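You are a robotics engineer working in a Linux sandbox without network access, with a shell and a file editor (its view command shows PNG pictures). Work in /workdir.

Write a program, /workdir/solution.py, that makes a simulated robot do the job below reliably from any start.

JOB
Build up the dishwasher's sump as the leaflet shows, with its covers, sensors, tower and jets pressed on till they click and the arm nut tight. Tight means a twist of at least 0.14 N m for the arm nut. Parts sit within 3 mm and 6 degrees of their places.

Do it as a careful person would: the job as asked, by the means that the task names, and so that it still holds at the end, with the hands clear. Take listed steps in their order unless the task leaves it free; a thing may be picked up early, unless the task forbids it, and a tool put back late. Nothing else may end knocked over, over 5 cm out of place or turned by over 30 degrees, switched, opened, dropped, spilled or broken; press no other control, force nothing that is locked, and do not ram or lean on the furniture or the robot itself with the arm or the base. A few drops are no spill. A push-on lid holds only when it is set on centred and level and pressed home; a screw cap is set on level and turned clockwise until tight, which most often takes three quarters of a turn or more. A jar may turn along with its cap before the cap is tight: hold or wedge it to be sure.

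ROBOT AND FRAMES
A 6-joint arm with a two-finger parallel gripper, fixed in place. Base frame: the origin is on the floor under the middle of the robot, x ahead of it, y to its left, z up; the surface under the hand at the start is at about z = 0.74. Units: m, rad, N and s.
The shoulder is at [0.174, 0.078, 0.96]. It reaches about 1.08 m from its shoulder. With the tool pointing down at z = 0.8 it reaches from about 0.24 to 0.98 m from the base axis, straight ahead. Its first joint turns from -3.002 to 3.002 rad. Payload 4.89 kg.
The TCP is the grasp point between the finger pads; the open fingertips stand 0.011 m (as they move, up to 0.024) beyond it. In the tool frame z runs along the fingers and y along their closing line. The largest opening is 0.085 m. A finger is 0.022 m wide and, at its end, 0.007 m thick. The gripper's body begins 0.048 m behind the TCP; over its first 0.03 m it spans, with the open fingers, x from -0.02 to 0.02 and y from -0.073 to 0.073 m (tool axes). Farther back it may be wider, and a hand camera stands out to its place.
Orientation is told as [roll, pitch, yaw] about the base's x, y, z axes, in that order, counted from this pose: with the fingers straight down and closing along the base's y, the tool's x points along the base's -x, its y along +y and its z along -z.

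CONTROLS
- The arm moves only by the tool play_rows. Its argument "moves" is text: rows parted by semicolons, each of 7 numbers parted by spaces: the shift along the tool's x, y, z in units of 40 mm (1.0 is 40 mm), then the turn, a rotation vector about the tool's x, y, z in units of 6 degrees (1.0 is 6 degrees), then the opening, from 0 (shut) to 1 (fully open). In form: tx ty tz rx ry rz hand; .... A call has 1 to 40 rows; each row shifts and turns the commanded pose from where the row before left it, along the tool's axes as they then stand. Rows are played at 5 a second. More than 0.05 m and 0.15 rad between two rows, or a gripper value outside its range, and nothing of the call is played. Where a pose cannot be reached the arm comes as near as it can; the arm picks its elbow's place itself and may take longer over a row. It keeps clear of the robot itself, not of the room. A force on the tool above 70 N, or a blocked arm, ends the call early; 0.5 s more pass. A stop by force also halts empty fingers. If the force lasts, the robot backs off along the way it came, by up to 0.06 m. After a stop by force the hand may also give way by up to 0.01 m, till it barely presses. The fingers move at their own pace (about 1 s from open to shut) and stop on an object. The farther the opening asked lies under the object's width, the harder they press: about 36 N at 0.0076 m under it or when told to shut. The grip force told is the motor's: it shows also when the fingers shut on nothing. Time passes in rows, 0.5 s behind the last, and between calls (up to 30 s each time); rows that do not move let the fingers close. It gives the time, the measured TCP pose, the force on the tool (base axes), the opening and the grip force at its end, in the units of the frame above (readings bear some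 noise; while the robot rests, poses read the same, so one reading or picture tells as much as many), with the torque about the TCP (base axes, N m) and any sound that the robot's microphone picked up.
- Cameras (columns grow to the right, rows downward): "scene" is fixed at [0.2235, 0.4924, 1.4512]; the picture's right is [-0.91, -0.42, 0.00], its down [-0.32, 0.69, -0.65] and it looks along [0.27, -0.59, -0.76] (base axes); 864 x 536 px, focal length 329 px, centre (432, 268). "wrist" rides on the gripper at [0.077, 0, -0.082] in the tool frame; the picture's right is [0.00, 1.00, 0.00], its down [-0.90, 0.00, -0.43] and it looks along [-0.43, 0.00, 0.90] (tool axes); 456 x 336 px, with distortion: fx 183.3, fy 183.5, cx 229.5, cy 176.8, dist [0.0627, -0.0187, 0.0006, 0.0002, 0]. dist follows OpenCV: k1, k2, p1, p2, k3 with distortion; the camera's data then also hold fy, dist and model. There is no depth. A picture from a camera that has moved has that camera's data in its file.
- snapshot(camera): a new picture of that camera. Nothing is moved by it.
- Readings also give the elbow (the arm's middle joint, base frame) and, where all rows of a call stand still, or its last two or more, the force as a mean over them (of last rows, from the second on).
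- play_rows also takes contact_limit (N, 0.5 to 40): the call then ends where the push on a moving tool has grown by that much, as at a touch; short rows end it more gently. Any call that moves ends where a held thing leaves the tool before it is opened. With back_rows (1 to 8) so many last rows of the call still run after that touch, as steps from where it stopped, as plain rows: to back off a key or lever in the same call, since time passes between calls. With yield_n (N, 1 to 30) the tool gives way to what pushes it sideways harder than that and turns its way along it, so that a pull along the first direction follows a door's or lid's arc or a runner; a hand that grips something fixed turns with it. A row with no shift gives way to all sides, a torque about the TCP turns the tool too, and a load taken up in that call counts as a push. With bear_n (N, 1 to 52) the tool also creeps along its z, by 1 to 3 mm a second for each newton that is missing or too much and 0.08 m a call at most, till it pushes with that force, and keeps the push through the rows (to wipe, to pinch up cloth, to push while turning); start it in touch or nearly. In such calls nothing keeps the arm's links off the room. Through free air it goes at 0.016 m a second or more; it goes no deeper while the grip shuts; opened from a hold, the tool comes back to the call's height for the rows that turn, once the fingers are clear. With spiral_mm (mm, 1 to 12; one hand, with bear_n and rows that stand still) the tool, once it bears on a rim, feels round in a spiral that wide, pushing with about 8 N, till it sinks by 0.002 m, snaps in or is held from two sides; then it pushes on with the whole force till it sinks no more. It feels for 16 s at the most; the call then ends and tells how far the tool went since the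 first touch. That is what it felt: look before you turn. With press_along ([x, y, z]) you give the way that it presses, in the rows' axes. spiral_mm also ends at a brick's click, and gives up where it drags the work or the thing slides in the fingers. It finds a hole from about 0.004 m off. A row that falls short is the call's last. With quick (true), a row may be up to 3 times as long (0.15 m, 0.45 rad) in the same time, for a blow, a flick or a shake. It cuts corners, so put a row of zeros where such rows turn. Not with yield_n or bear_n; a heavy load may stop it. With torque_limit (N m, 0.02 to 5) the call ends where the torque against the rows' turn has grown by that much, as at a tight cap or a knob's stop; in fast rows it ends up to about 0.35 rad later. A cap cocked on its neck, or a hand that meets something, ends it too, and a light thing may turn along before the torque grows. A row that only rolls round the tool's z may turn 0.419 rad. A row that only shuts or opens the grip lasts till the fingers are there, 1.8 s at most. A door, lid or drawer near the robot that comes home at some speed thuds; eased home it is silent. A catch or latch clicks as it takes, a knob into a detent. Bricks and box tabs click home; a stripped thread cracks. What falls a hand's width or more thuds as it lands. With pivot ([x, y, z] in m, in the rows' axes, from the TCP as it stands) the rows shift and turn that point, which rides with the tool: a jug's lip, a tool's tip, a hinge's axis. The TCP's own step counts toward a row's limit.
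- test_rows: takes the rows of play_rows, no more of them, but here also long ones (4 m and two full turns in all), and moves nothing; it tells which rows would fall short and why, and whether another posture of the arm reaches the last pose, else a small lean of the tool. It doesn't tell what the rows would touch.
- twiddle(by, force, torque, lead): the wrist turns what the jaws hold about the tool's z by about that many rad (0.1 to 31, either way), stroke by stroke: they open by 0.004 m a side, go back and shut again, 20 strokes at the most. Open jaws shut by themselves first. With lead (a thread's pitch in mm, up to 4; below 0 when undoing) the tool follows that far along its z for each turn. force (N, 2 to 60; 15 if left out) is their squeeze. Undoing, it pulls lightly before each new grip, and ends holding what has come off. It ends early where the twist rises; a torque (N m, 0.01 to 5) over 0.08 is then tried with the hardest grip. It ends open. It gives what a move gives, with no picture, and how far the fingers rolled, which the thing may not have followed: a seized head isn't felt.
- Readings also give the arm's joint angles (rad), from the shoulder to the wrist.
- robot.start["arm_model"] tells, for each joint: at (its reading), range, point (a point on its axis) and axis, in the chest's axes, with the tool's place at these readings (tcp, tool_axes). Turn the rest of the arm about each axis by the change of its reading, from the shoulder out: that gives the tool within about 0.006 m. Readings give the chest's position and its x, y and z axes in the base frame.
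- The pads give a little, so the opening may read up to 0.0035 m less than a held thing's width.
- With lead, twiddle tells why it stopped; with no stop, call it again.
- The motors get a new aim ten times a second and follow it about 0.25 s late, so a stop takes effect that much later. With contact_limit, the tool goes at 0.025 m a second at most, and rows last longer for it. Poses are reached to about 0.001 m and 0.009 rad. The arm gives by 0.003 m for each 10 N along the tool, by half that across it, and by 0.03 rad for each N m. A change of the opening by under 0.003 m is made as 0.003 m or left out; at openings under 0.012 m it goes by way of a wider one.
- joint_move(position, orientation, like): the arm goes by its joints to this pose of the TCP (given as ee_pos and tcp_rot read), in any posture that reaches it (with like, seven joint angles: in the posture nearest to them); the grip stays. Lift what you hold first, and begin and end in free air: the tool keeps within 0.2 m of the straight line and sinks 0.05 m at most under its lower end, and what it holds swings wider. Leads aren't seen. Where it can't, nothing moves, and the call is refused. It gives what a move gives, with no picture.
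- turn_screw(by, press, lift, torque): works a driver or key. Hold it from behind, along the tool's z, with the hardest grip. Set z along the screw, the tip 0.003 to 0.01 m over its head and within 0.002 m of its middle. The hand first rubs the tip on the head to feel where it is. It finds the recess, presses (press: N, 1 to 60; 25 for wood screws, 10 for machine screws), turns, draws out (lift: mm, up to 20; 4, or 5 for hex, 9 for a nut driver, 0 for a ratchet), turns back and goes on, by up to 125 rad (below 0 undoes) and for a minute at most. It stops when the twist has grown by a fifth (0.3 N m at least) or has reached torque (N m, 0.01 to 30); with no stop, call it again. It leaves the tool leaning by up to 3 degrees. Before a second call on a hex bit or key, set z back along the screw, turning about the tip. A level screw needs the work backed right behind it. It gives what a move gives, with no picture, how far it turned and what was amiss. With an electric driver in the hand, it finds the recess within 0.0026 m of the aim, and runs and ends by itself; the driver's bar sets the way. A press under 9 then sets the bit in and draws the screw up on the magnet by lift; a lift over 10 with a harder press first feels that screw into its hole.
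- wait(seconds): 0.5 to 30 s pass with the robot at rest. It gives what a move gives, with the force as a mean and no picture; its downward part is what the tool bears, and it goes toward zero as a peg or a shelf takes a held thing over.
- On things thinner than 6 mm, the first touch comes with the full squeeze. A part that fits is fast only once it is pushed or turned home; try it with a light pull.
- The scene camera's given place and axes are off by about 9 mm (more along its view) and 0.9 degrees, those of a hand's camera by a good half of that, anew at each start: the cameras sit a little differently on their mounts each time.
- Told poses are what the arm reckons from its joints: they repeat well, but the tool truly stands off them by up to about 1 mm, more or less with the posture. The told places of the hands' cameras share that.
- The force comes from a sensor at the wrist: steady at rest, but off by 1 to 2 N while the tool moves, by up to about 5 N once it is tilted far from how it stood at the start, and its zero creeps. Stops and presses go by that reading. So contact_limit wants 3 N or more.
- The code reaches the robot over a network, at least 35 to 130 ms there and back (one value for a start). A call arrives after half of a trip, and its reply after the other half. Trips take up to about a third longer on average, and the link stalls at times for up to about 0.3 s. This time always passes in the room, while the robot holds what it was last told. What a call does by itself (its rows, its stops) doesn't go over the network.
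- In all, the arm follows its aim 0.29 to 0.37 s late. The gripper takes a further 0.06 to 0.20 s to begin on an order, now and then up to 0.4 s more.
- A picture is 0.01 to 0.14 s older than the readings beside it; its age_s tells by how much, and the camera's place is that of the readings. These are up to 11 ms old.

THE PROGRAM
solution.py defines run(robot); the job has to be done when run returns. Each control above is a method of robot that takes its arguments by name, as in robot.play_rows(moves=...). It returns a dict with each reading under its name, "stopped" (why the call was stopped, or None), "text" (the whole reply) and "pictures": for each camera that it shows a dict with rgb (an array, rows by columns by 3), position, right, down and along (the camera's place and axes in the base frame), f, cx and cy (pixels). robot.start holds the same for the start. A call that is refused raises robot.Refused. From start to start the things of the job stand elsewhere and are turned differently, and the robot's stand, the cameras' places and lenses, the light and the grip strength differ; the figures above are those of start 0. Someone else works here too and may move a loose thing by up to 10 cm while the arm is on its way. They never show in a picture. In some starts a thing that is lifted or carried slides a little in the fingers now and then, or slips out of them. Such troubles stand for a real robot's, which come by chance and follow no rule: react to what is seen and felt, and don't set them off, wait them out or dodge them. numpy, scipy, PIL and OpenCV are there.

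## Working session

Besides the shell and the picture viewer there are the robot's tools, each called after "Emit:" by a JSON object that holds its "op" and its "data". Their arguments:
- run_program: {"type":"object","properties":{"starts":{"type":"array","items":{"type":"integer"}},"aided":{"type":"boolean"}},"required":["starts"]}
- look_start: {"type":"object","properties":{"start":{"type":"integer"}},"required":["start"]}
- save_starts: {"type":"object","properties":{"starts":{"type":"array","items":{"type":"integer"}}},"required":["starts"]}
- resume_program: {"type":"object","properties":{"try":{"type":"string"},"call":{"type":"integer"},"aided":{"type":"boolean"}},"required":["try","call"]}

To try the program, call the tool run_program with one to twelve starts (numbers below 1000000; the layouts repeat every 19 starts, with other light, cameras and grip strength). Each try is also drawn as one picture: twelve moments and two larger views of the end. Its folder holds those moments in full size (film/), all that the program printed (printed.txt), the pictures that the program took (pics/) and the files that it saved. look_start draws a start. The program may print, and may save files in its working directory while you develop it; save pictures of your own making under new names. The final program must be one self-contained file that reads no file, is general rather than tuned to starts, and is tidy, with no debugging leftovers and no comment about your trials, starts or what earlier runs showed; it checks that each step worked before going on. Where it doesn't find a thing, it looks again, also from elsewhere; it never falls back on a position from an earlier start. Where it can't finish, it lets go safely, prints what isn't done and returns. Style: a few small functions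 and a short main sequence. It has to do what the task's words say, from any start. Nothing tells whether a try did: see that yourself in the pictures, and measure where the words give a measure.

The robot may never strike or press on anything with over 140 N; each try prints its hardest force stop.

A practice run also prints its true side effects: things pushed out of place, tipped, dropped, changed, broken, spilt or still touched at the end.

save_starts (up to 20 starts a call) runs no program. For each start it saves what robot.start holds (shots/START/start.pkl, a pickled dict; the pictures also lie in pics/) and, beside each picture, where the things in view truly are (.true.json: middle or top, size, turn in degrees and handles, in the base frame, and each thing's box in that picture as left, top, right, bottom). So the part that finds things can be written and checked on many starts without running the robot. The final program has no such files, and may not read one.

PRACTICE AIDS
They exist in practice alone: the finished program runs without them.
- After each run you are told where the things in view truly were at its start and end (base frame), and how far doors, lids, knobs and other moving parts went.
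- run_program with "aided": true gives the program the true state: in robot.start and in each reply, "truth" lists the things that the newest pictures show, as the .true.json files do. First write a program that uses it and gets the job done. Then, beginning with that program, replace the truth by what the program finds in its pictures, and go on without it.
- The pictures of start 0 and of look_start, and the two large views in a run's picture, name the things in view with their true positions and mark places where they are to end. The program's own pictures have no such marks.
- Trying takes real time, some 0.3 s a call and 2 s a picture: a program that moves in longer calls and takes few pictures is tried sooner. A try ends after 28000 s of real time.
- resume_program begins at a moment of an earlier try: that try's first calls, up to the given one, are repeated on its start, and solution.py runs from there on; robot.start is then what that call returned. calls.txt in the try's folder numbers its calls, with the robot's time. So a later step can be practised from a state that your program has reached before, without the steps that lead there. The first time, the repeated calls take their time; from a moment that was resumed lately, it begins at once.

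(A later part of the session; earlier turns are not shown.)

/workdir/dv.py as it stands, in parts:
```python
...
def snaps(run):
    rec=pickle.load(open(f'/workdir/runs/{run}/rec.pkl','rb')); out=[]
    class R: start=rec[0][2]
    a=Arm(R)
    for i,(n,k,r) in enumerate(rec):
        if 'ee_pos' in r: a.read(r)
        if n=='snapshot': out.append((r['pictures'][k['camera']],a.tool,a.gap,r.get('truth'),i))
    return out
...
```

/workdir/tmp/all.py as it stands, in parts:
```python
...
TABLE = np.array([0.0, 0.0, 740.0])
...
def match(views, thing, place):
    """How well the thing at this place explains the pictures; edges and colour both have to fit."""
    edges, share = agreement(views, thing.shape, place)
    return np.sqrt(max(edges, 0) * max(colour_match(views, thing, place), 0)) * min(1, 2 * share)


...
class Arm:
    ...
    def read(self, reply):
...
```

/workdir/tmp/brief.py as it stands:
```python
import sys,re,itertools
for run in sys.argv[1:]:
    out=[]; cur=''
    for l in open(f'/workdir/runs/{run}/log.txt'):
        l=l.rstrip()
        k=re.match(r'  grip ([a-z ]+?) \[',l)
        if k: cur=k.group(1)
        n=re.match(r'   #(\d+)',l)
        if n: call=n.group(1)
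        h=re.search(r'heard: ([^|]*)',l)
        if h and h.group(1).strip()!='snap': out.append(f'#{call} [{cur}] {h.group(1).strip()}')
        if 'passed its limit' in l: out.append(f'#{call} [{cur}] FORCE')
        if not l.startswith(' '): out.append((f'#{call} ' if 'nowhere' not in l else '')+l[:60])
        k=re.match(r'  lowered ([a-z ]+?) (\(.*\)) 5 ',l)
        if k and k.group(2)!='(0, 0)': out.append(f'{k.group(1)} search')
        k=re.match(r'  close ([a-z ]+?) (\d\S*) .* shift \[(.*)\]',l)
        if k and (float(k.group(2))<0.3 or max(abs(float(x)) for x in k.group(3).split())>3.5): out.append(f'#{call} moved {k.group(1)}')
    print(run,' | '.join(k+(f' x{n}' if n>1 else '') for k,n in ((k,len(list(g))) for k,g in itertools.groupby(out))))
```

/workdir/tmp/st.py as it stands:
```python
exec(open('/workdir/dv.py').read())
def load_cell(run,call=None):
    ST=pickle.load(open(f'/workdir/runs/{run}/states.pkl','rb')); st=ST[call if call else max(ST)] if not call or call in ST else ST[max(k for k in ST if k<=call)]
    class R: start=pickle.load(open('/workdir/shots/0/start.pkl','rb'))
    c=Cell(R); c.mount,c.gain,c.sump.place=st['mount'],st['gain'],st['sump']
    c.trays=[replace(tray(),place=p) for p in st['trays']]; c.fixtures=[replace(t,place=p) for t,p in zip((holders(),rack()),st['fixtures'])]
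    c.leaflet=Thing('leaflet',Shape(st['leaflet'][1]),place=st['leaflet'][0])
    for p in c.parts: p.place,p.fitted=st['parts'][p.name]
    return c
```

```bash
cd /workdir && python tmp/brief.py $(cd runs; ls -d 027_*) && grep -n "flat screen\|fine filter\|coarse filter" runs/027_start91/log.txt | cut -c1-220; grep -h "X tight" runs/027_*/log.txt
```

```text
027_start60 #219 moved fine filter | #364 X pinch [696. 116. 108. -66.   0.  90.] True False 26.8 [ 0. | #399 X pinch [638. 349. 108. 115.   0. -90.] True False 26.4 [-0. | #415 The sump is built up.
027_start81 #326 X pinch [665. 148. 108. 113.   0. -90.] True False 26.4 [-0. | #361 X pinch [611. 381. 108. -67.   0.  90.] True False 26.9 [ 0. | #377 The sump is built up.
027_start82 check valve search x2 | #114 moved heat probe | #174 diverter disc: it does not sit right | #259 spray arm: it slipped out of the fingers | #399 X pinch [742. 182. 108. -48.   0.  90.] True False 26.9 [ 0. | #423 X pinch [580. 368. 108. -58.   0.  90.] True False 26.4 [ 0. | #439 The sump is built up.
027_start83 #59 moved float stop | #61 moved float stop | #365 X pinch [526. 216. 108. -71.   0.  90.] True False 26.2 [ 0. | #409 X pinch [760. 122. 108.   8.   0.  90.] True False 26.2 [-0. | #425 The sump is built up.
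027_start84 #359 X pinch [663.  56. 108. 105.   0. -90.] True False 26.5 [-0. | #394 X pinch [640. 295. 108. -74.   0.  90.] True False 26.5 [-0. | #410 The sump is built up.
027_start85 #24 moved flood float | #338 X pinch [733. 304. 108. -99.   0.  90.] True False 26.2 [ 0. | #362 X pinch [739.  54. 108. -59.   0.  90.] True False 26.2 [ 1. | #369 The sump is built up.
027_start86 arm bearing search x2 | #246 [arm bearing] pop | #282 arm nut: it does not sit right | #288 moved arm nut | #292 moved arm nut | #296 moved arm nut | #300 moved arm nut | #304 moved arm nut | #308 moved arm nut | #308 arm nut: it does not stay where it was seen | #314 moved arm nut | #318 moved arm nut | #435 X pinch [660. 205. 108. 110.   0. -90.] True False 26.4 [ 0. | #470 X pinch [619. 442. 108. -70.   0.  90.] True False 26.8 [-0. | #486 The sump is built up.
027_start87 flat screen search x2 | #367 X pinch [652. 210. 108. 113.   0. -90.] True False 26.3 [ 0. | #402 X pinch [640. 452. 108. -78.   0.  90.] True False 26.3 [ 0. | #418 The sump is built up.
027_start88 #374 X pinch [658. 201. 108. 113.   0. -90.] True False 26.7 [0.1 | #409 X pinch [603. 435. 108. 113.   0. -90.] True False 26.4 [ 0. | #425 The sump is built up.
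027_start89 #215 moved coarse filter | arm bearing search x4 | #361 X pinch [639. 150. 108. 109.   0. -90.] True False 26.4 [ 0. | #396 X pinch [599. 387. 108. 110.   0. -90.] True False 26.4 [-0. | #421 The sump is built up.
027_start90 #345 X pinch [611. 107. 108. -79.   0.  90.] True False 26.5 [ 0. | #380 X pinch [609. 348. 108. -80.   0.  90.] True False 26.5 [0.2 | #396 The sump is built up.
027_start91 flat screen search x2 | #353 X pinch [662. 165. 108. -69.   0.  90.] True False 26.5 [ 0. | #388 X pinch [616. 400. 108. -69.   0.  90.] True False 26.5 [ 0. | #404 The sump is built up.
26:  identify flat screen [(0.56, [855.0, 540.0, 12.0], 0)]
28:  identify fine filter [(0.58, [734.0, 586.0, 4.0], 0)]
29:  identify coarse filter [(0.62, [735.0, 498.0, 4.0], 0), (0.62, [735.0, 498.0, 4.0], 0)]
290:  close fine filter 0.61 [735.1 585.9   4. ] -0.0 0 shift [0.8 0.  0. ]
291:  grip fine filter [735.1 585.9  60.1   0.    0. ] 71 True [668. 366.  76.   1.   0.] [ 0.   0.  56.1] 0
296:  hold fine filter 0.4 0.39 -1 0
300:  lowered fine filter (0, 0) 5 1.0
304:  seated fine filter 0.36 [-0.1 -0.3 -0. ] 0
307:  close flat screen 0.59 [854.8 538.6  12. ] -89.9 0 shift [-0.5 -1.4  0. ]
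308:  grip flat screen [ 854.4  572.    32.8 -120.    20. ] 80 True [ 667.  365.   76. -119.   20.] [-34.   17.    9.7] 0
313:  hold flat screen 0.44 0.44 0 0
317:  lowered flat screen (0, 0) 5 15.5
319:  lowered flat screen (0, 0) 8 11.1
321:  lowered flat screen (0, 0) 12 10.9
324:  lowered flat screen (1.7, 0) 5 10.8
326:  lowered flat screen (1.7, 0) 8 10.6
328:  lowered flat screen (1.7, 0) 12 9.8
331:  lowered flat screen (-1.7, 0) 5 11.4
333:  lowered flat screen (-1.7, 0) 8 10.3
335:  lowered flat screen (-1.7, 0) 12 8.9
340:  seated flat screen 0.31 [ 1.6  0.5 -0.4] 0
343:  close coarse filter 0.65 [735.4 498.1   4. ] 90.8 0 shift [ 0.2 -0.2  0. ]
344:  grip coarse filter [735.4 498.1  60.  -89.2   0. ] 19 True [669. 367.  99. -89.   0.] [ 0.  0. 56.] 0
350:  hold coarse filter 0.44 0.48 -1 0
354:  lowered coarse filter (0, 0) 5 20.0
356:  lowered coarse filter (0, 0) 8 12.4
358:  lowered coarse filter (0, 0) 12 0.6
362:  seated coarse filter 0.56 [-0.  -0.1  0.4] 0
  X tight 0.22 False [-0.3  0.1  5.1] False
  X tight 0.26 False [-1.2  0.4  6. ] False
  X tight 0.22 False [-1.4 -0.7  5.7] False
  X tight 0.26 False [-1.2 -0.3  4.6] False
  X tight 0.22 False [-1.3  0.1  5.4] False
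  X tight 0.26 False [-2.3  0.7  4.8] False
  X tight 0.22 False [-4.   3.   5.7] False
  X tight 0.26 False [-3.1  1.1  4.4] False
  X tight 0.22 False [-0.3 -0.5  5.8] False
  X tight 0.26 False [-0.1 -1.3  6.6] False
  X tight 0.22 False [-2.9  0.   6. ] False
  X tight 0.26 False [-1.9  0.4  4.6] False
  X tight 0.22 False [-1.5 -0.5  3.5] False
  X tight 0.26 False [-1.9 -1.   4.9] False
  X tight 0.22 False [-1.3  0.   5.6] False
  X tight 0.26 False [-2.   0.8  6. ] False
  X tight 0.22 False [-1.7  0.7  4.1] False
  X tight 0.26 False [-2.   0.3  6. ] False
  X tight 0.22 False [ 0.2 -0.5  3. ] False
  X tight 0.26 False [-0.3 -0.1  4.8] False
  X tight 0.22 False [-0.6  2.6  2.5] False
  X tight 0.26 False [-2.2  0.1  3.9] False
  X tight 0.22 False [-0.4 -0.4  5. ] False
  X tight 0.26 False [-0.4  0.   6.8] False
```

View /workdir/runs/027_start91/film.png

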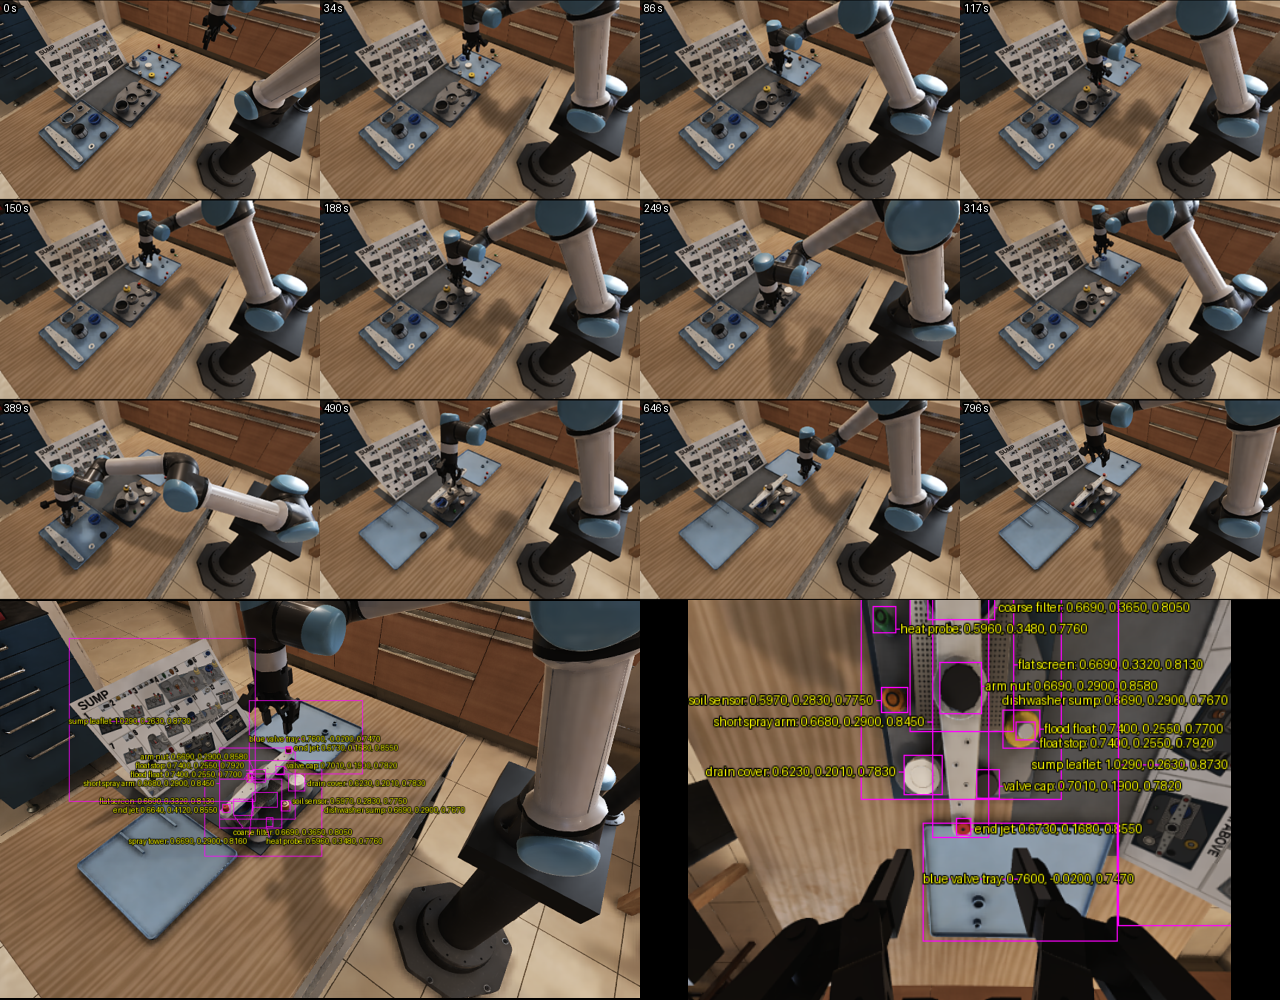

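```bash
cd /workdir && sed -n 305,362p runs/027_start91/log.txt | cut -c1-150 | sed 's/stopped in row.*//'; grep -h "lowered flat screen\|seated flat screen\|grip flat screen" runs/027_*/log.txt runs/025_*/log.txt runs/021_*/log.txt | cut -c1-130; python - <<'E'
exec(open('/workdir/tmp/st.py').read())
S=snaps('027_start91')
for s in S:
    if 195<s[4]<262:
        print(s[4],[(t['name'],np.round(np.array(t['centre'])*1000-TABLE,1).tolist(),t.get('yaw'),t.get('tilt'),t['foot_top_z']) for t in s[3] if t['name'] in ('flat screen','fine filter')])
E
```

```text
   #207 t386 w1911 play n28  p(854.8 573.4 62.0) y-120 l20 F[1.7, 0.7, 0.4] T0.080 g80.3/0 
   #208 snapshot
  close flat screen 0.59 [854.8 538.6  12. ] -89.9 0 shift [-0.5 -1.4  0. ]
  grip flat screen [ 854.4  572.    32.8 -120.    20. ] 80 True [ 667.  365.   76. -119.   20.] [-34.   17.    9.7] 0
   #209 t389 w1925 play n9 {'contact_limit': 6} p(854.5 571.7 32.8) y-120 l20 F[1.9, 0.5, 0.3] T0.080 g80.3/0 
   #210 t391 w1936 play n1  p(854.4 571.9 34.5) y-120 l20 F[0.8, 1.1, 3.9] T0.090 g66.7/41 
   #211 t394 w1958 play n14  p(667.4 365.2 154.5) y-119 l20 F[2.0, 0.4, -0.2] T0.080 g66.7/42 
   #212 snapshot
  hold flat screen 0.44 0.44 0 0
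  sump 0.45 [0.7 0.7] -0.12
   #213 t396 w1967 play n2  p(668.2 365.3 148.5) y-119 l20 F[1.4, 0.7, -0.3] T0.050 g66.7/42 
   #214 t400 w1999 play n19 {'contact_limit': 5} p(667.9 365.5 93.0) y-119 l20 F[1.9, 0.6, 0.2] T0.060 g66.3/42 
  lowered flat screen (0, 0) 5 15.5
   #215 t402 w2020 play n5 {'contact_limit': 8} p(668.1 365.1 88.6) y-119 l20 F[1.8, -1.2, 2.0] T0.080 g66.3/42 
  lowered flat screen (0, 0) 8 11.1
   #216 t403 w2041 play n4 {'contact_limit': 12} p(668.3 365.2 88.4) y-119 l20 F[2.1, -1.4, 2.0] T0.100 g66.3/42 
  lowered flat screen (0, 0) 12 10.9
   #217 t404 w2060 play n3  p(667.5 364.6 91.7) y-119 l20 F[2.0, 0.8, -0.2] T0.070 g66.3/42 
   #218 t406 w2083 play n5 {'contact_limit': 5} p(667.9 364.2 88.3) y-119 l20 F[1.7, 0.4, 0.7] T0.090 g66.3/42 
  lowered flat screen (1.7, 0) 5 10.8
   #219 t408 w2103 play n4 {'contact_limit': 8} p(667.8 364.1 88.1) y-119 l20 F[1.5, 0.1, 1.2] T0.100 g66.3/42 
  lowered flat screen (1.7, 0) 8 10.6
   #220 t409 w2125 play n4 {'contact_limit': 12} p(668.1 364.2 87.3) y-119 l20 F[2.0, -0.6, -0.3] T0.100 g66.3/42 
  lowered flat screen (1.7, 0) 12 9.8
   #221 t410 w2145 play n3  p(669.0 365.0 91.4) y-119 l20 F[0.2, -7.5, 0.0] T-0.060 g66.3/42 
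   #222 t412 w2168 play n5 {'contact_limit': 5} p(668.8 364.7 88.9) y-119 l20 F[1.3, 0.4, -0.2] T0.050 g66.3/41 
  lowered flat screen (-1.7, 0) 5 11.4
   #223 t413 w2190 play n4 {'contact_limit': 8} p(669.2 364.4 87.8) y-119 l20 F[1.1, 0.2, 0.2] T0.040 g66.3/42 
  lowered flat screen (-1.7, 0) 8 10.3
   #224 t415 w2214 play n4 {'contact_limit': 12} p(669.0 364.2 86.4) y-119 l20 F[0.9, 0.7, 1.3] T-0.010 g66.3/41 
  lowered flat screen (-1.7, 0) 12 8.9
   #225 t416 w2231 play n3  p(669.0 364.3 86.4) y-119 l20 F[0.4, -2.6, 1.2] T0.010 g66.3/42 
   #226 t418 w2247 play n1  p(668.9 364.2 86.4) y-119 l20 F[1.5, 1.0, 0.7] T0.050 g74.5/0 
   #227 t420 w2252 play n4  p(669.5 361.8 114.3) y-119 l19 F[1.6, 0.8, 0.3] T0.050 g74.5/0 
   #228 snapshot
  seated flat screen 0.31 [ 1.6  0.5 -0.4] 0
   #229 t424 w2267 play n17  p(735.9 496.6 81.9) y-90 l-0 F[0.2, 0.1, 0.4] T0.020 g45.6/0 
   #230 snapshot
  close coarse filter 0.65 [735.4 498.1   4. ] 90.8 0 shift [ 0.2 -0.2  0. ]
  grip coarse filter [735.4 498.1  60.  -89.2   0. ] 19 True [669. 367.  99. -89.   0.] [ 0.  0. 56.] 0
   #231 t426 w2275 play n1  p(735.8 496.6 82.1) y-90 l-0 F[0.2, 0.6, 0.2] T0.010 g19.5/0 
   #232 t428 w2282 play n7 {'contact_limit': 6} p(735.8 496.7 59.9) y-89 l0 F[0.1, 0.3, 0.1] T0.010 g19.5/0 
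   #233 t430 w2288 play n1  p(735.8 496.8 60.0) y-89 l0 F[0.2, 0.3, -0.2] T0.000 g5.9/40 
   #234 t433 w2302 play n11  p(668.5 364.4 188.5) y-89 l-0 F[0.7, 0.7, -0.2] T0.000 g5.9/40 
   #235 snapshot
  hold coarse filter 0.44 0.48 -1 0
  sump 0.47 [-0.8 -0.7] -0.07
   #236 t435 w2314 play n6  p(667.5 364.0 130.3) y-89 l-0 F[0.3, 0.0, 0.3] T0.000 g5.9/40 
   #237 t437 w2329 play n9 {'contact_limit': 5} p(668.4 364.5 119.0) y-89 l0 F[0.6, 0.4, -0.3] T-0.010 g5.9/40 
  lowered coarse filter (0, 0) 5 20.0
   #238 t439 w2348 play n6 {'contact_limit': 8} p(668.3 364.3 111.4) y-89 l0 F[0.6, 0.2, 0.4] T0.010 g5.9/40 
  lowered coarse filter (0, 0) 8 12.4
   #239 t441 w2367 play n4 {'contact_limit': 12} p(668.6 364.1 99.6) y-89 l0 F[0.0, -0.2, -0.1] T-0.010 g5.9/40 
  lowered coarse filter (0, 0) 12 0.6
   #240 t442 w2377 play n1  p(668.6 364.2 99.7) y-89 l0 F[0.2, -0.1, -0.1] T0.000 g12.9/0 
   #241 t443 w2381 play n3  p(669.0 363.4 121.9) y-89 l0 F[0.0, 0.8, -0.6] T0.000 g12.9/0 
   #242 snapshot
  seated coarse filter 0.56 [-0.  -0.1  0.4] 0
  grip flat screen [851.  520.4  31.7  45.  -10. ] 80 True [688. 313.  75.  49. -10.] [ 21.6 -24.1  16.2] 0
  lowered flat screen (0, 0) 5 0.4
  seated flat screen 0.49 [-0.4 -0.6 -0.1] 0
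  grip flat screen [803.3 572.7  32.3   0.  -10. ] 80 True [661. 348.  75.   4. -10.] [  1.4 -34.   20.4] 0
  lowered flat screen (0, 0) 5 0.2
  seated flat screen 0.47 [-0.5  0.7 -0.4] 0
  grip flat screen [ 853.5  572.8   32.8 -120.    20. ] 80 True [595. 265.  76. -18.  20.] [-33.8  17.5   9.8] 0
  lowered flat screen (0, 0) 5 0.6
  seated flat screen 0.53 [-0.3 -0.3 -0.4] 0
  grip flat screen [854.9 470.2  32.3 -90.   10. ] 80 True [727. 181.  75. 168.  10.] [-35.   -0.   14.4] 0
  lowered flat screen (0, 0) 5 0.6
  seated flat screen 0.53 [0.3 0.2 0.2] 0
  grip flat screen [854.1 474.2  32.3 -15.  -10. ] 80 True [687. 256.  75. -19. -10.] [ -7.3 -32.8  21.9] 0
  lowered flat screen (0, 0) 5 0.8
  seated flat screen 0.5 [-0.9  0.2 -0.3] 0
  grip flat screen [893.6 473.   32.8 165.   20. ] 80 True [748. 105.  76. -14.  20.] [ 2.  32.8 22.9] 0
  lowered flat screen (0, 0) 5 1.5
  seated flat screen 0.48 [0.1 0.1 0.1] 0
  grip flat screen [ 804.9  621.5   32.8 -120.    20. ] 80 True [ 670.  406.   76. -120.   20.] [-34.1  17.    9.7] 0
  lowered flat screen (0, 0) 5 19.8
  lowered flat screen (0, 0) 8 1.3
  seated flat screen 0.41 [ 0.4  0.9 -1. ] 0
  grip flat screen [ 851.8  616.9   32.8 -120.    30. ] 80 True [ 681.  405.   76. -128.   30.] [-30.4  17.1   6.5] 0
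  lowered flat screen (0, 0) 5 24.2
  lowered flat screen (0, 0) 8 10.5
  lowered flat screen (0, 0) 12 10.6
  lowered flat screen (1.7, 0) 5 10.5
  lowered flat screen (1.7, 0) 8 9.4
  lowered flat screen (1.7, 0) 12 9.1
  lowered flat screen (-1.7, 0) 5 9.5
  lowered flat screen (-1.7, 0) 8 9.0
  lowered flat screen (-1.7, 0) 12 9.0
  seated flat screen 0.27 [ 1.4 -0.2 -2.2] 0
  grip flat screen [805.8 621.9  32.8  75.  -20. ] 80 True [656. 401.  76.  78. -20.] [37.3 -8.6  8.5] 0
  lowered flat screen (0, 0) 5 1.1
  seated flat screen 0.48 [-0.  -0.9 -0.6] 0
  grip flat screen [ 805.4  569.5   32.3 -120.    10. ] 80 True [ 649.  350.   75. -120.   10.] [-30.5  16.9  15.2] 0
  lowered flat screen (0, 0) 5 29.5
  lowered flat screen (0, 0) 8 2.5
  seated flat screen 0.52 [ 0.4  0.3 -1.2] 0
  grip flat screen [802.3 525.1  32.3 -15.  -10. ] 80 True [650. 305.  75. -24. -10.] [ -7.2 -32.8  21.9] 0
  lowered flat screen (0, 0) 5 1.7
  seated flat screen 0.48 [-0.2 -0.1 -0.4] 0
  grip flat screen [ 854.4  572.    32.8 -120.    20. ] 80 True [ 667.  365.   76. -119.   20.] [-34.   17.    9.7] 0
  lowered flat screen (0, 0) 5 15.5
  lowered flat screen (0, 0) 8 11.1
  lowered flat screen (0, 0) 12 10.9
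  lowered flat screen (1.7, 0) 5 10.8
  lowered flat screen (1.7, 0) 8 10.6
  lowered flat screen (1.7, 0) 12 9.8
  lowered flat screen (-1.7, 0) 5 11.4
  lowered flat screen (-1.7, 0) 8 10.3
  lowered flat screen (-1.7, 0) 12 8.9
  seated flat screen 0.31 [ 1.6  0.5 -0.4] 0
  grip flat screen [805.6 472.9  32.5  30.    0. ] 80 True [644. 257.  76.  33.   0.] [ 16.9 -29.5  20.5] 0
  lowered flat screen (0, 0) 5 0.1
  seated flat screen 0.49 [-0.3  0.   0.3] 0
  grip flat screen [ 899.9  568.4   32.8 -135.    30. ] 80 True [ 731.  354.   76. -130.   30.] [-25.8  24.    9.2] 0
  lowered flat screen (0, 0) 5 0.5
  seated flat screen 0.46 [-0.1  0.2 -0. ] 0
  grip flat screen [799.9 479.7  32.5 -30.    0. ] 80 True [662. 264.  76. -36.   0.] [-17.5 -29.2  20.5] 0
  lowered flat screen (0, 0) 5 23.4
  lowered flat screen (0, 0) 8 12.1
  lowered flat screen (0, 0) 12 2.4
  seated flat screen 0.61 [-0.5  0.4 -1.5] 0
  grip flat screen [ 803.5  666.5   32.8 -105.    30. ] 80 True [ 630.  454.   76. -108.   30.] [-33.3   9.    4.8] 0
  lowered flat screen (0, 0) 5 14.6
  lowered flat screen (0, 0) 8 1.7
  seated flat screen 0.54 [ 0.5 -0.1 -0.2] 0
  grip flat screen [803.2 572.4  32.3   0.  -10. ] 80 True [661. 349.  75.   4. -10.] [  1.5 -34.   20.3] 0
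  lowered flat screen (0, 0) 5 0.5
  seated flat screen 0.43 [ 0.1 -0.2 -0.1] 0
  grip flat screen [ 854.6  572.    32.8 -120.    20. ] 80 True [595. 263.  76. -18.  20.] [-34.   17.1   9.7] 0
  lowered flat screen (0, 0) 5 1.7
  seated flat screen 0.41 [ 0.1  0.1 -0.8] 0
  grip flat screen [855.  471.1  32.3 -90.   10. ] 80 True [728. 183.  75. 168.  10.] [-35.    0.   14.4] 0
  lowered flat screen (0, 0) 5 -0.5
  seated flat screen 0.53 [ 0.3 -0.5 -0.4] 0
  grip flat screen [853.8 473.6  32.3 -15.  -10. ] 80 True [686. 255.  75. -19. -10.] [ -7.1 -32.9  21.9] 0
  lowered flat screen (0, 0) 5 0.3
  seated flat screen 0.52 [-0.2 -0.  -0.4] 0
  grip flat screen [ 804.5  621.5   32.8 -120.    20. ] 80 True [ 670.  405.   76. -120.   20.] [-34.1  17.    9.7] 0
  lowered flat screen (0, 0) 5 1.2
  seated flat screen 0.45 [ 0.3 -0.2 -0.9] 0
  grip flat screen [ 804.9  622.2   32.8 -105.    20. ] 80 True [ 656.  403.   76. -102.   20.] [-37.3   8.8   8.5] 0
  lowered flat screen (0, 0) 5 10.5
  lowered flat screen (0, 0) 8 10.2
  lowered flat screen (0, 0) 12 10.1
  lowered flat screen (1.7, 0) 5 8.3
  lowered flat screen (1.7, 0) 8 8.3
  lowered flat screen (1.7, 0) 12 8.3
  seated flat screen 0.18 [0.7 1.3 2.5] 0
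  grip flat screen [ 803.5  570.6   32.3 -120.    10. ] 80 True [ 646.  351.   75. -120.   10.] [-30.5  16.9  15.2] 0
  lowered flat screen (0, 0) 5 0.3
  seated flat screen 0.48 [ 0.4 -0.2 -0.3] 0
  grip flat screen [ 901.2  567.6   32.8 -135.    30. ] 80 True [ 732.  354.   76. -130.   30.] [-25.8  24.    9.2] 0
  lowered flat screen (0, 0) 5 29.5
  lowered flat screen (0, 0) 8 13.4
  lowered flat screen (0, 0) 12 12.9
  lowered flat screen (1.7, 0) 5 1.0
  seated flat screen 0.48 [ 1.1 -1.2 -0.1] 0
  grip flat screen [851.3 519.4  31.7  45.  -10. ] 80 True [689. 312.  75.  49. -10.] [ 21.7 -24.   16.2] 0
  lowered flat screen (0, 0) 5 30.0
  lowered flat screen (0, 0) 8 0.9
  seated flat screen 0.5 [-0.8  0.8  0.6] 0
  grip flat screen [ 802.9  666.5   32.8 -105.    30. ] 80 True [ 629.  454.   76. -108.   30.] [-33.3   8.9   4.8] 0
  lowered flat screen (0, 0) 5 1.4
  seated flat screen 0.48 [-0.4  0.1  0.3] 0
  grip flat screen [855.6 469.6  32.3 -90.   10. ] 80 True [728. 181.  75. 168.  10.] [-35.   -0.   14.4] 0
  lowered flat screen (0, 0) 5 1.4
  seated flat screen 0.5 [-0.4  0.5 -0.1] 0
  grip flat screen [894.4 472.3  32.8 165.   20. ] 80 True [749. 105.  76. -14.  20.] [ 1.9 32.8 22.8] 0
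  lowered flat screen (0, 0) 5 0.4
  seated flat screen 0.42 [0.6 0.2 0. ] 0
  grip flat screen [ 851.6  616.    32.8 -120.    30. ] 80 True [ 682.  404.   76. -128.   30.] [-30.4  17.    6.5] 0
  lowered flat screen (0, 0) 5 12.9
  lowered flat screen (0, 0) 8 2.1
  seated flat screen 0.5 [-0.7  0.4 -1.3] 0
  grip flat screen [803.4 523.9  32.3 -15.  -10. ] 80 True [650. 304.  75. -24. -10.] [ -7.2 -32.8  21.9] 0
  lowered flat screen (0, 0) 5 0.1
  seated flat screen 0.49 [-0.2 -0.3 -0.2] 0
  grip flat screen [ 855.6  570.3   32.8 -120.    20. ] 80 True [ 668.  364.   76. -119.   20.] [-34.1  17.    9.7] 0
  lowered flat screen (0, 0) 5 2.2
  seated flat screen 0.47 [-0.2 -0.2 -0.3] 0
  grip flat screen [ 851.5  616.2   32.8 -120.    30. ] 80 True [ 714.  406.   76. -120.   30.] [-30.4  17.    6.5] 0
  lowered flat screen (0, 0) 5 2.3
  seated flat screen 0.53 [ 0.   0.  -0.3] 0
  grip flat screen [801.8 573.1  32.3   0.  -10. ] 80 True [626. 360.  75.   4. -10.] [  1.4 -34.   20.4] 0
  lowered flat screen (0, 0) 5 0.2
  seated flat screen 0.5 [-1.   0.4  0.1] 0
  grip flat screen [ 851.3  616.7   32.8 -120.    30. ] 80 True [ 686.  404.   76. -113.   30.] [-30.4  17.    6.5] 0
  lowered flat screen (0, 0) 5 1.2
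  seated flat screen 0.54 [-0.7  0.6 -0.3] 0
197 [('fine filter', [735.0, 585.0, 28.0], -90.0, 0, [0.744, 0.793]), ('flat screen', [855.0, 540.0, 18.0], -90.0, 0, [0.752, 0.765])]
201 [('fine filter', [668.0, 365.0, 158.0], -89.0, 0, [0.873, 0.922]), ('flat screen', [855.0, 540.0, 18.0], -90.0, 0, [0.752, 0.765])]
206 [('fine filter', [668.0, 365.0, 45.0], -89.0, 0, [0.76, 0.809]), ('flat screen', [855.0, 540.0, 18.0], -90.0, 0, [0.752, 0.765])]
208 [('fine filter', [668.0, 365.0, 45.0], -89.0, 0, [0.76, 0.809]), ('flat screen', [855.0, 540.0, 18.0], -90.0, 0, [0.752, 0.765])]
212 [('fine filter', [668.0, 365.0, 45.0], -89.0, 0, [0.76, 0.809]), ('flat screen', [668.0, 333.0, 138.0], -89.0, 0, [0.872, 0.885])]
228 [('fine filter', [668.0, 364.0, 45.0], -88.0, 0, [0.76, 0.809]), ('flat screen', [669.0, 333.0, 76.0], -90.0, 13, [0.79, 0.843])]
230 [('fine filter', [668.0, 364.0, 45.0], -88.0, 0, [0.76, 0.809]), ('flat screen', [669.0, 333.0, 76.0], -90.0, 13, [0.79, 0.843])]
235 [('fine filter', [668.0, 364.0, 45.0], -88.0, 0, [0.76, 0.809]), ('flat screen', [669.0, 333.0, 76.0], -90.0, 13, [0.79, 0.843])]
242 [('fine filter', [668.0, 364.0, 45.0], -88.0, 0, [0.76, 0.809]), ('flat screen', [669.0, 333.0, 76.0], -90.0, 12, [0.793, 0.84])]
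244 [('fine filter', [668.0, 364.0, 45.0], -88.0, 0, [0.76, 0.809]), ('flat screen', [669.0, 333.0, 76.0], -90.0, 12, [0.793, 0.84])]
249 [('fine filter', [668.0, 364.0, 45.0], -88.0, 0, [0.76, 0.809]), ('flat screen', [669.0, 333.0, 76.0], -90.0, 12, [0.793, 0.84])]
254 [('fine filter', [668.0, 365.0, 45.0], -88.0, 0, [0.76, 0.809]), ('flat screen', [668.0, 332.0, 75.0], -89.0, 9, [0.798, 0.833])]
257 [('fine filter', [668.0, 365.0, 45.0], -88.0, 0, [0.76, 0.809]), ('flat screen', [668.0, 332.0, 75.0], -89.0, 9, [0.798, 0.833])]
261 [('fine filter', [668.0, 365.0, 45.0], -88.0, 0, [0.76, 0.809]), ('flat screen', [668.0, 332.0, 75.0], -89.0, 9, [0.798, 0.833])]
```

```bash
cd /workdir && cat > tmp/resid.py <<'E'
import re,glob,collections
R=collections.defaultdict(list)
for f in sorted(glob.glob('runs/02[1567]_*/log.txt')):
    last=None; multi=0
    for l in open(f):
        k=re.match(r'  lowered ([a-z ]+?) (\(.*\)) (\d+) (\S+)',l)
        if k: last=(k.group(1),float(k.group(4)),k.group(2))
        elif last and not l.startswith('   #'):
            s=re.match(r'  seated .*? (\d\S*) ',l)
            R[last[0]].append((last[1],f[5:16],last[2],s and s.group(1))); last=None
for n,v in R.items():
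    print(n,len(v),'median',sorted(x[0] for x in v)[len(v)//2],'| high:',[(x[0],x[1].replace('start',''),x[3]) for x in v if x[0]>2.5],'| searched',sum(x[2]!='(0, 0)' for x in v), '| seated min', sorted(x[3] for x in v if x[3])[:4])
E
python tmp/resid.py; grep -n "arm bearing\|arm nut" runs/027_start86/log.txt | cut -c1-200; sed -n '/grip arm bearing/,/seated arm bearing/p' runs/027_start86/log.txt | cut -c1-190 | sed 's/stopped in row.*got//'
```

```text
flood float 35 median 0.4 | high: [] | searched 0 | seated min ['0.51', '0.52', '0.53', '0.53']
drain rotor 35 median 0.5 | high: [] | searched 0 | seated min ['0.41', '0.42', '0.42', '0.42']
check valve 35 median 0.7 | high: [] | searched 1 | seated min ['0.35', '0.35', '0.35', '0.36']
float stop 35 median 1.3 | high: [(6.6, '021_41', None), (7.2, '025_60', None), (6.7, '027_82', None), (6.4, '027_85', None), (6.8, '027_90', None), (7.1, '027_91', None)] | searched 0 | seated min ['0.37', '0.43', '0.46', '0.47']
drain cover 35 median 1.3 | high: [] | searched 0 | seated min ['0.58', '0.59', '0.61', '0.61']
valve cap 38 median 1.3 | high: [(13.4, '025_60', None), (13.4, '025_60', None), (13.3, '025_60', None), (7.3, '025_60', '0.36')] | searched 3 | seated min ['0.36', '0.42', '0.46', '0.49']
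heat probe 34 median 4.1 | high: [(5.4, '021_39', None), (4.1, '021_45', None), (4.1, '021_47', None), (3.5, '021_49', None), (3.3, '021_52', None), (4.9, '021_53', None), (3.2, '021_54', None), (4.1, '021_55', None), (4.3, '021_56', None), (3.7, '025_58', None), (2.6, '025_59', None), (4.1, '025_63', None), (5.1, '025_65', None), (4.3, '025_67', None), (4.6, '025_69', None), (3.1, '025_70', None), (5.0, '027_60', None), (3.3, '027_82', None), (4.6, '027_83', '0.47'), (5.5, '027_84', '0.29'), (3.3, '027_87', None), (4.8, '027_88', None), (4.3, '027_89', None), (5.6, '027_90', '0.28'), (6.2, '027_91', '0.24')] | searched 0 | seated min ['0.24', '0.27', '0.28', '0.29']
soil sensor 34 median 1.2 | high: [] | searched 0 | seated min ['0.5', '0.52', '0.54', '0.54']
diverter gear 34 median 0.6 | high: [] | searched 0 | seated min ['0.17', '0.17', '0.18', '0.18']
diverter disc 37 median 0.6 | high: [] | searched 0 | seated min ['0.37', '0.42', '0.43', '0.45']
spray tower 46 median 1.3 | high: [] | searched 0 | seated min ['0.4', '0.41', '0.42', '0.43']
fine filter 34 median 0.8 | high: [] | searched 0 | seated min ['0.25', '0.27', '0.27', '0.27']
flat screen 34 median 1.2 | high: [(8.3, '025_69', '0.18'), (9.0, '027_87', '0.27'), (8.9, '027_91', '0.31')] | searched 4 | seated min ['0.18', '0.27', '0.31', '0.41']
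coarse filter 34 median 0.9 | high: [(19.3, '025_69', '0.6')] | searched 0 | seated min ['0.44', '0.44', '0.45', '0.47']
arm bearing 46 median 0.9 | high: [(4.0, '027_86', None)] | searched 2 | seated min ['0.2', '0.21', '0.23', '0.23']
spray arm 46 median 0.8 | high: [] | searched 0 | seated min ['0.32', '0.37', '0.41', '0.42']
arm nut 11 median -0.1 | high: [] | searched 0 | seated min ['0.33', '0.35', '0.38', '0.39']
34:  identify arm nut [(0.7, [586.0, 568.0, 4.0], 0)]
36:  identify arm bearing [(0.48, [592.0, 650.0, 4.0], 0)]
339:  close arm bearing 0.63 [592.  649.7   4. ] -0.0 0 shift [-0.3 -0.6  0. ]
340:  grip arm bearing [592.  649.7  28.2 -90.    0. ] 39 True [670. 331. 112. -90.   0.] [ 0.   0.  24.2] 0
346:  hold arm bearing 0.43 0.29 -1 0
350:  lowered arm bearing (0, 0) 5 31.0
352:  lowered arm bearing (0, 0) 8 30.7
354:  lowered arm bearing (0, 0) 12 29.7
357:  lowered arm bearing (1.7, 0) 5 24.6
359:  lowered arm bearing (1.7, 0) 8 24.3
361:  lowered arm bearing (1.7, 0) 12 24.0
364:  lowered arm bearing (-1.7, 0) 5 26.1
366:  lowered arm bearing (-1.7, 0) 8 25.0
368:  lowered arm bearing (-1.7, 0) 12 4.0
381:  seated arm bearing 0.2 [ 0.4 -0.4  0. ] 0
402:  close arm nut 0.59 [586.6 567.3   4. ] -0.0 0 shift [ 0.3 -0.6  0. ]
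403:  grip arm nut [586.6 567.3  30.3 -15.    0. ] 43 True [671. 330. 147. 165.   0.] [ 0.  -0.  26.3] 0
409:  hold arm nut 0.28 0.28 0 0
416:  seated arm nut 0.06 [-0.8 11.   0. ] 0.12
417:arm nut: it does not sit right
424:  close arm nut 0.09 [690.  343.  115.4] 9.9 84 shift [ 15.7  13.2 -11.9]
425:  identify arm nut [(0.49, [712.0, 392.0, 50.0], 103), (0.52, [553.0, 251.0, 18.0], 162), (0.52, [553.0, 251.0, 18.0], 162), (0.31, [641.0, 283.0, 113.0], 103)]
430:  close arm nut 0.25 [708.6 399.3  30. ] -0.0 69 shift [ -4.    7.7 -15.7]
431:  identify arm nut [(0.34, [612.0, 390.0, 57.0], 101), (0.31, [652.0, 278.0, 35.0], 90)]
436:  close arm nut 0.38 [625.7 376.3  61.3] -179.2 115 shift [ -1.1 -13.1   3. ]
437:  identify arm nut [(0.39, [630.0, 418.0, 53.0], 116), (0.37, [629.0, 373.0, 54.0], 114), (0.38, [630.0, 425.0, 53.0], 116), (0.38, [638.0, 434.0, 38.0], 116), (0.35, [608.0, 360.0, 32.0], 74), (0
442:  close arm nut 0.3 [624.  431.   29.2] -121.2 29 shift [ -1.2  10.1 -13.7]
443:  identify arm nut [(0.39, [631.0, 385.0, 50.0], 114), (0.38, [624.0, 383.0, 66.0], 114), (0.35, [638.0, 430.0, 35.0], 115), (0.36, [608.0, 352.0, 33.0], 75), (0.3, [624.0, 431.0, 29.0], 29), (0.3
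448:  close arm nut 0.39 [631.7 379.3  49.1] -178.8 114 shift [ 0.5 -6.1 -0.9]
449:  identify arm nut [(0.37, [608.0, 351.0, 32.0], 75), (0.44, [686.0, 246.0, 27.0], 30), (0.39, [639.0, 281.0, 45.0], 116), (0.34, [609.0, 350.0, 30.0], 75), (0.33, [624.0, 430.0, 30.0], 60), (0.32
454:  close arm nut 0.36 [632.7 365.5  47. ] 177.5 115 shift [10.2 15.   9.6]
455:  identify arm nut [(0.36, [633.0, 366.0, 45.0], 115), (0.37, [634.0, 377.0, 45.0], 115), (0.35, [632.0, 369.0, 49.0], 115), (0.35, [633.0, 369.0, 47.0], 115), (0.36, [637.0, 424.0, 41.0], 118), (
456:arm nut: it does not stay where it was seen
463:  close arm nut 0.28 [609.9 352.2  23.7] 2.8 76 shift [ -9.2 -13.5 -16.6]
464:  identify arm nut [(0.42, [684.0, 251.0, 34.0], 36), (0.43, [691.0, 247.0, 25.0], 35), (0.33, [607.0, 358.0, 37.0], 77), (0.31, [608.0, 360.0, 32.0], 77), (0.32, [608.0, 421.0, 35.0], 76), (0.33,
469:  close arm nut 0.23 [669.3 234.4  19.4] 81.3 104 shift [ -9.1  -9.9 -23.1]
470:  identify arm nut [(0.52, [554.0, 252.0, 20.0], 162), (0.46, [627.0, 315.0, 69.0], 94), (0.46, [628.0, 379.0, 55.0], 93), (0.34, [630.0, 345.0, 39.0], 95)]
475:  close arm nut 0.46 [552.7 251.8  19.8] 28.1 160 shift [-0.5  0.   0.2]
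477:  grip arm nut [541.8 264.5  25.4 -42.9 -45. ] 36 False [482. 238.  29. -45.  60.] [-7.9  0.  15.5] 90
490:  close arm nut 0.44 [476.9 245.2  16.2] 123.7 91 shift [2.3 1.5 1.3]
491:  identify arm nut [(0.44, [477.0, 245.0, 16.0], 91), (0.44, [477.0, 245.0, 16.0], 91), (0.52, [584.0, 349.0, 37.0], 30), (0.36, [617.0, 342.0, 32.0], 89), (0.34, [624.0, 299.0, 35.0], 151), (0.32
493:  grip arm nut [462.4 267.   26.2 -56.4 -45. ] 43 False [478. 243.  26. -45.  46.] [-11.5   0.   25.5] 0
506:  close arm nut 0.38 [470.9 250.7   0. ] -45.0 0 shift [0.6 0.6 0. ]
507:  identify arm nut [(0.39, [471.0, 250.0, 0.0], 0), (0.39, [471.0, 250.0, 0.0], 0), (0.39, [471.0, 250.0, 0.0], 0), (0.35, [574.0, 336.0, 24.0], 34), (0.34, [580.0, 339.0, 38.0], 146)]
509:  grip arm nut [470.6 250.3  26.3  15.    0. ] 43 True [671. 330. 147. 165.   0.] [ 0.   0.  26.3] 0
515:  hold arm nut 0.31 0.42 1 1
522:  seated arm nut 0.42 [-0.3 -0.8  0. ] 0
  grip arm bearing [592.  649.7  28.2 -90.    0. ] 39 True [670. 331. 112. -90.   0.] [ 0.   0.  24.2] 0
   #231 t436 w2129 play n1  p(592.6 650.5 45.7) y-90 l0 F[0.2, -0.4, -0.2] T0.030 g38.9/0 
   #232 t438 w2138 play n6 {'contact_limit': 6} p(592.7 650.0 29.3) y-90 l0 F[0.7, -0.7, 2.1] T0.010 g38.9/1 
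   #233 t440 w2150 play n1  p(592.9 649.8 28.8) y-90 l0 F[-0.4, -0.1, 0.2] T-0.010 g25.6/39 
   #234 t444 w2169 play n15  p(671.0 331.0 157.1) y-90 l0 F[1.2, 0.1, 0.2] T0.010 g25.6/40 
   #235 snapshot
  hold arm bearing 0.43 0.29 -1 0
  sump 0.45 [ 0.2 -0.7] -0.13
   #236 t445 w2177 play n2  p(671.0 331.3 150.9) y-90 l0 F[-0.2, -0.4, 0.4] T0.010 g25.6/40 
   #237 t447 w2189 play n11 {'contact_limit': 5} p(670.8 331.0 143.8) y-90 l0 F[-0.1, -0.9, 0.5] T0.030 g25.6/40 stopped in row 5: the force on the tool changed by as much as was asked; the 
  lowered arm bearing (0, 0) 5 31.0
   #238 t448 w2206 play n9 {'contact_limit': 8} p(670.7 330.9 143.5) y-90 l0 F[0.0, -0.1, 0.3] T0.030 g25.6/40 stopped in row 4: the force on the tool changed by as much as was asked; the co
  lowered arm bearing (0, 0) 8 30.7
   #239 t450 w2221 play n9 {'contact_limit': 12} p(670.6 330.8 142.5) y-90 l0 F[0.0, -0.5, -0.5] T0.030 g25.6/41 stopped in row 5: the force on the tool changed by as much as was asked; the 
  lowered arm bearing (0, 0) 12 29.7
   #240 t451 w2228 play n3  p(670.6 328.8 146.7) y-90 l0 F[0.3, -0.3, -0.7] T0.030 g25.6/40 
   #241 t453 w2246 play n10 {'contact_limit': 5} p(670.6 329.6 137.4) y-90 l0 F[-0.1, -0.9, 0.7] T0.020 g25.6/40 stopped in row 6: the force on the tool changed by as much as was asked; the 
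  lowered arm bearing (1.7, 0) 5 24.6
   #242 t454 w2264 play n7 {'contact_limit': 8} p(670.4 329.5 137.1) y-90 l0 F[-0.3, -1.0, 0.5] T0.030 g25.6/40 stopped in row 4: the force on the tool changed by as much as was asked; the c
  lowered arm bearing (1.7, 0) 8 24.3
   #243 t456 w2280 play n7 {'contact_limit': 12} p(670.5 329.5 136.8) y-90 l0 F[-0.1, -0.7, -1.2] T0.000 g25.6/40 stopped in row 4: the force on the tool changed by as much as was asked; the
  lowered arm bearing (1.7, 0) 12 24.0
   #244 t457 w2291 play n3  p(670.6 330.8 140.5) y-90 l-0 F[-1.5, -6.1, 0.2] T0.020 g25.6/40 
   #245 t458 w2309 play n8 {'contact_limit': 5} p(670.4 330.4 138.9) y-90 l-0 F[-0.9, -5.1, -1.0] T0.010 g25.6/41 stopped in row 4: the force on the tool changed by as much as was asked; the
  lowered arm bearing (-1.7, 0) 5 26.1
   #246 t460 w2327 play n8 {'contact_limit': 8} p(670.6 332.0 137.8) y-90 l-0 F[0.5, -1.5, -0.6] T0.010 g25.6/41 heard: pop | stopped in row 4: the force on the tool changed by as much as wa
  lowered arm bearing (-1.7, 0) 8 25.0
   #247 t462 w2361 play n7 {'contact_limit': 12} p(671.2 332.3 116.8) y-90 l0 F[0.2, -3.1, 5.5] T0.030 g25.6/40 
  lowered arm bearing (-1.7, 0) 12 4.0
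   #248 t463 w2379 play n3  p(671.5 332.9 117.0) y-90 l-0 F[0.4, -3.6, 4.7] T0.020 g25.6/40 
   #249 t465 w2395 play n1  p(671.5 332.8 117.2) y-90 l-0 F[0.5, -1.2, -0.6] T0.010 g32.4/0 
   #250 t467 w2399 play n4  p(671.5 332.8 149.6) y-90 l-0 F[-0.1, -0.4, -1.1] T0.000 g32.4/0 
   #251 t468 w2403 play n2  p(670.3 331.3 158.8) y-90 l-0 F[0.4, -0.4, -0.1] T0.000 g0.0/33 
   #252 t470 w2417 play n6 {'contact_limit': 5.0} p(671.4 331.0 146.1) y-90 l-0 F[0.4, -0.7, 1.0] T0.010 g0.0/36 stopped in row 6: the force on the tool changed by as much as was asked; the 
   #253 t471 w2439 play n3  p(671.4 330.5 146.0) y-90 l0 F[-0.1, 0.4, 9.8] T0.010 g0.0/37 
   #254 t473 w2461 play n3  p(671.3 330.7 145.8) y-90 l-0 F[0.2, -0.6, 19.5] T0.010 g0.0/36 
   #255 t474 w2486 play n3  p(671.2 331.1 144.9) y-90 l0 F[-2.7, -1.2, 28.4] T0.000 g0.0/36 heard: snap
   #256 t475 w2509 play n3  p(671.2 331.1 145.0) y-90 l0 F[2.7, 0.0, 7.8] T0.020 g0.0/36 
  pushed spray tower 0.6 True
   #257 t477 w2522 play n3  p(670.4 330.5 155.2) y-90 l-0 F[0.1, -1.3, -1.0] T-0.010 g0.0/33 
   #258 snapshot
  seated arm bearing 0.2 [ 0.4 -0.4  0. ] 0
```

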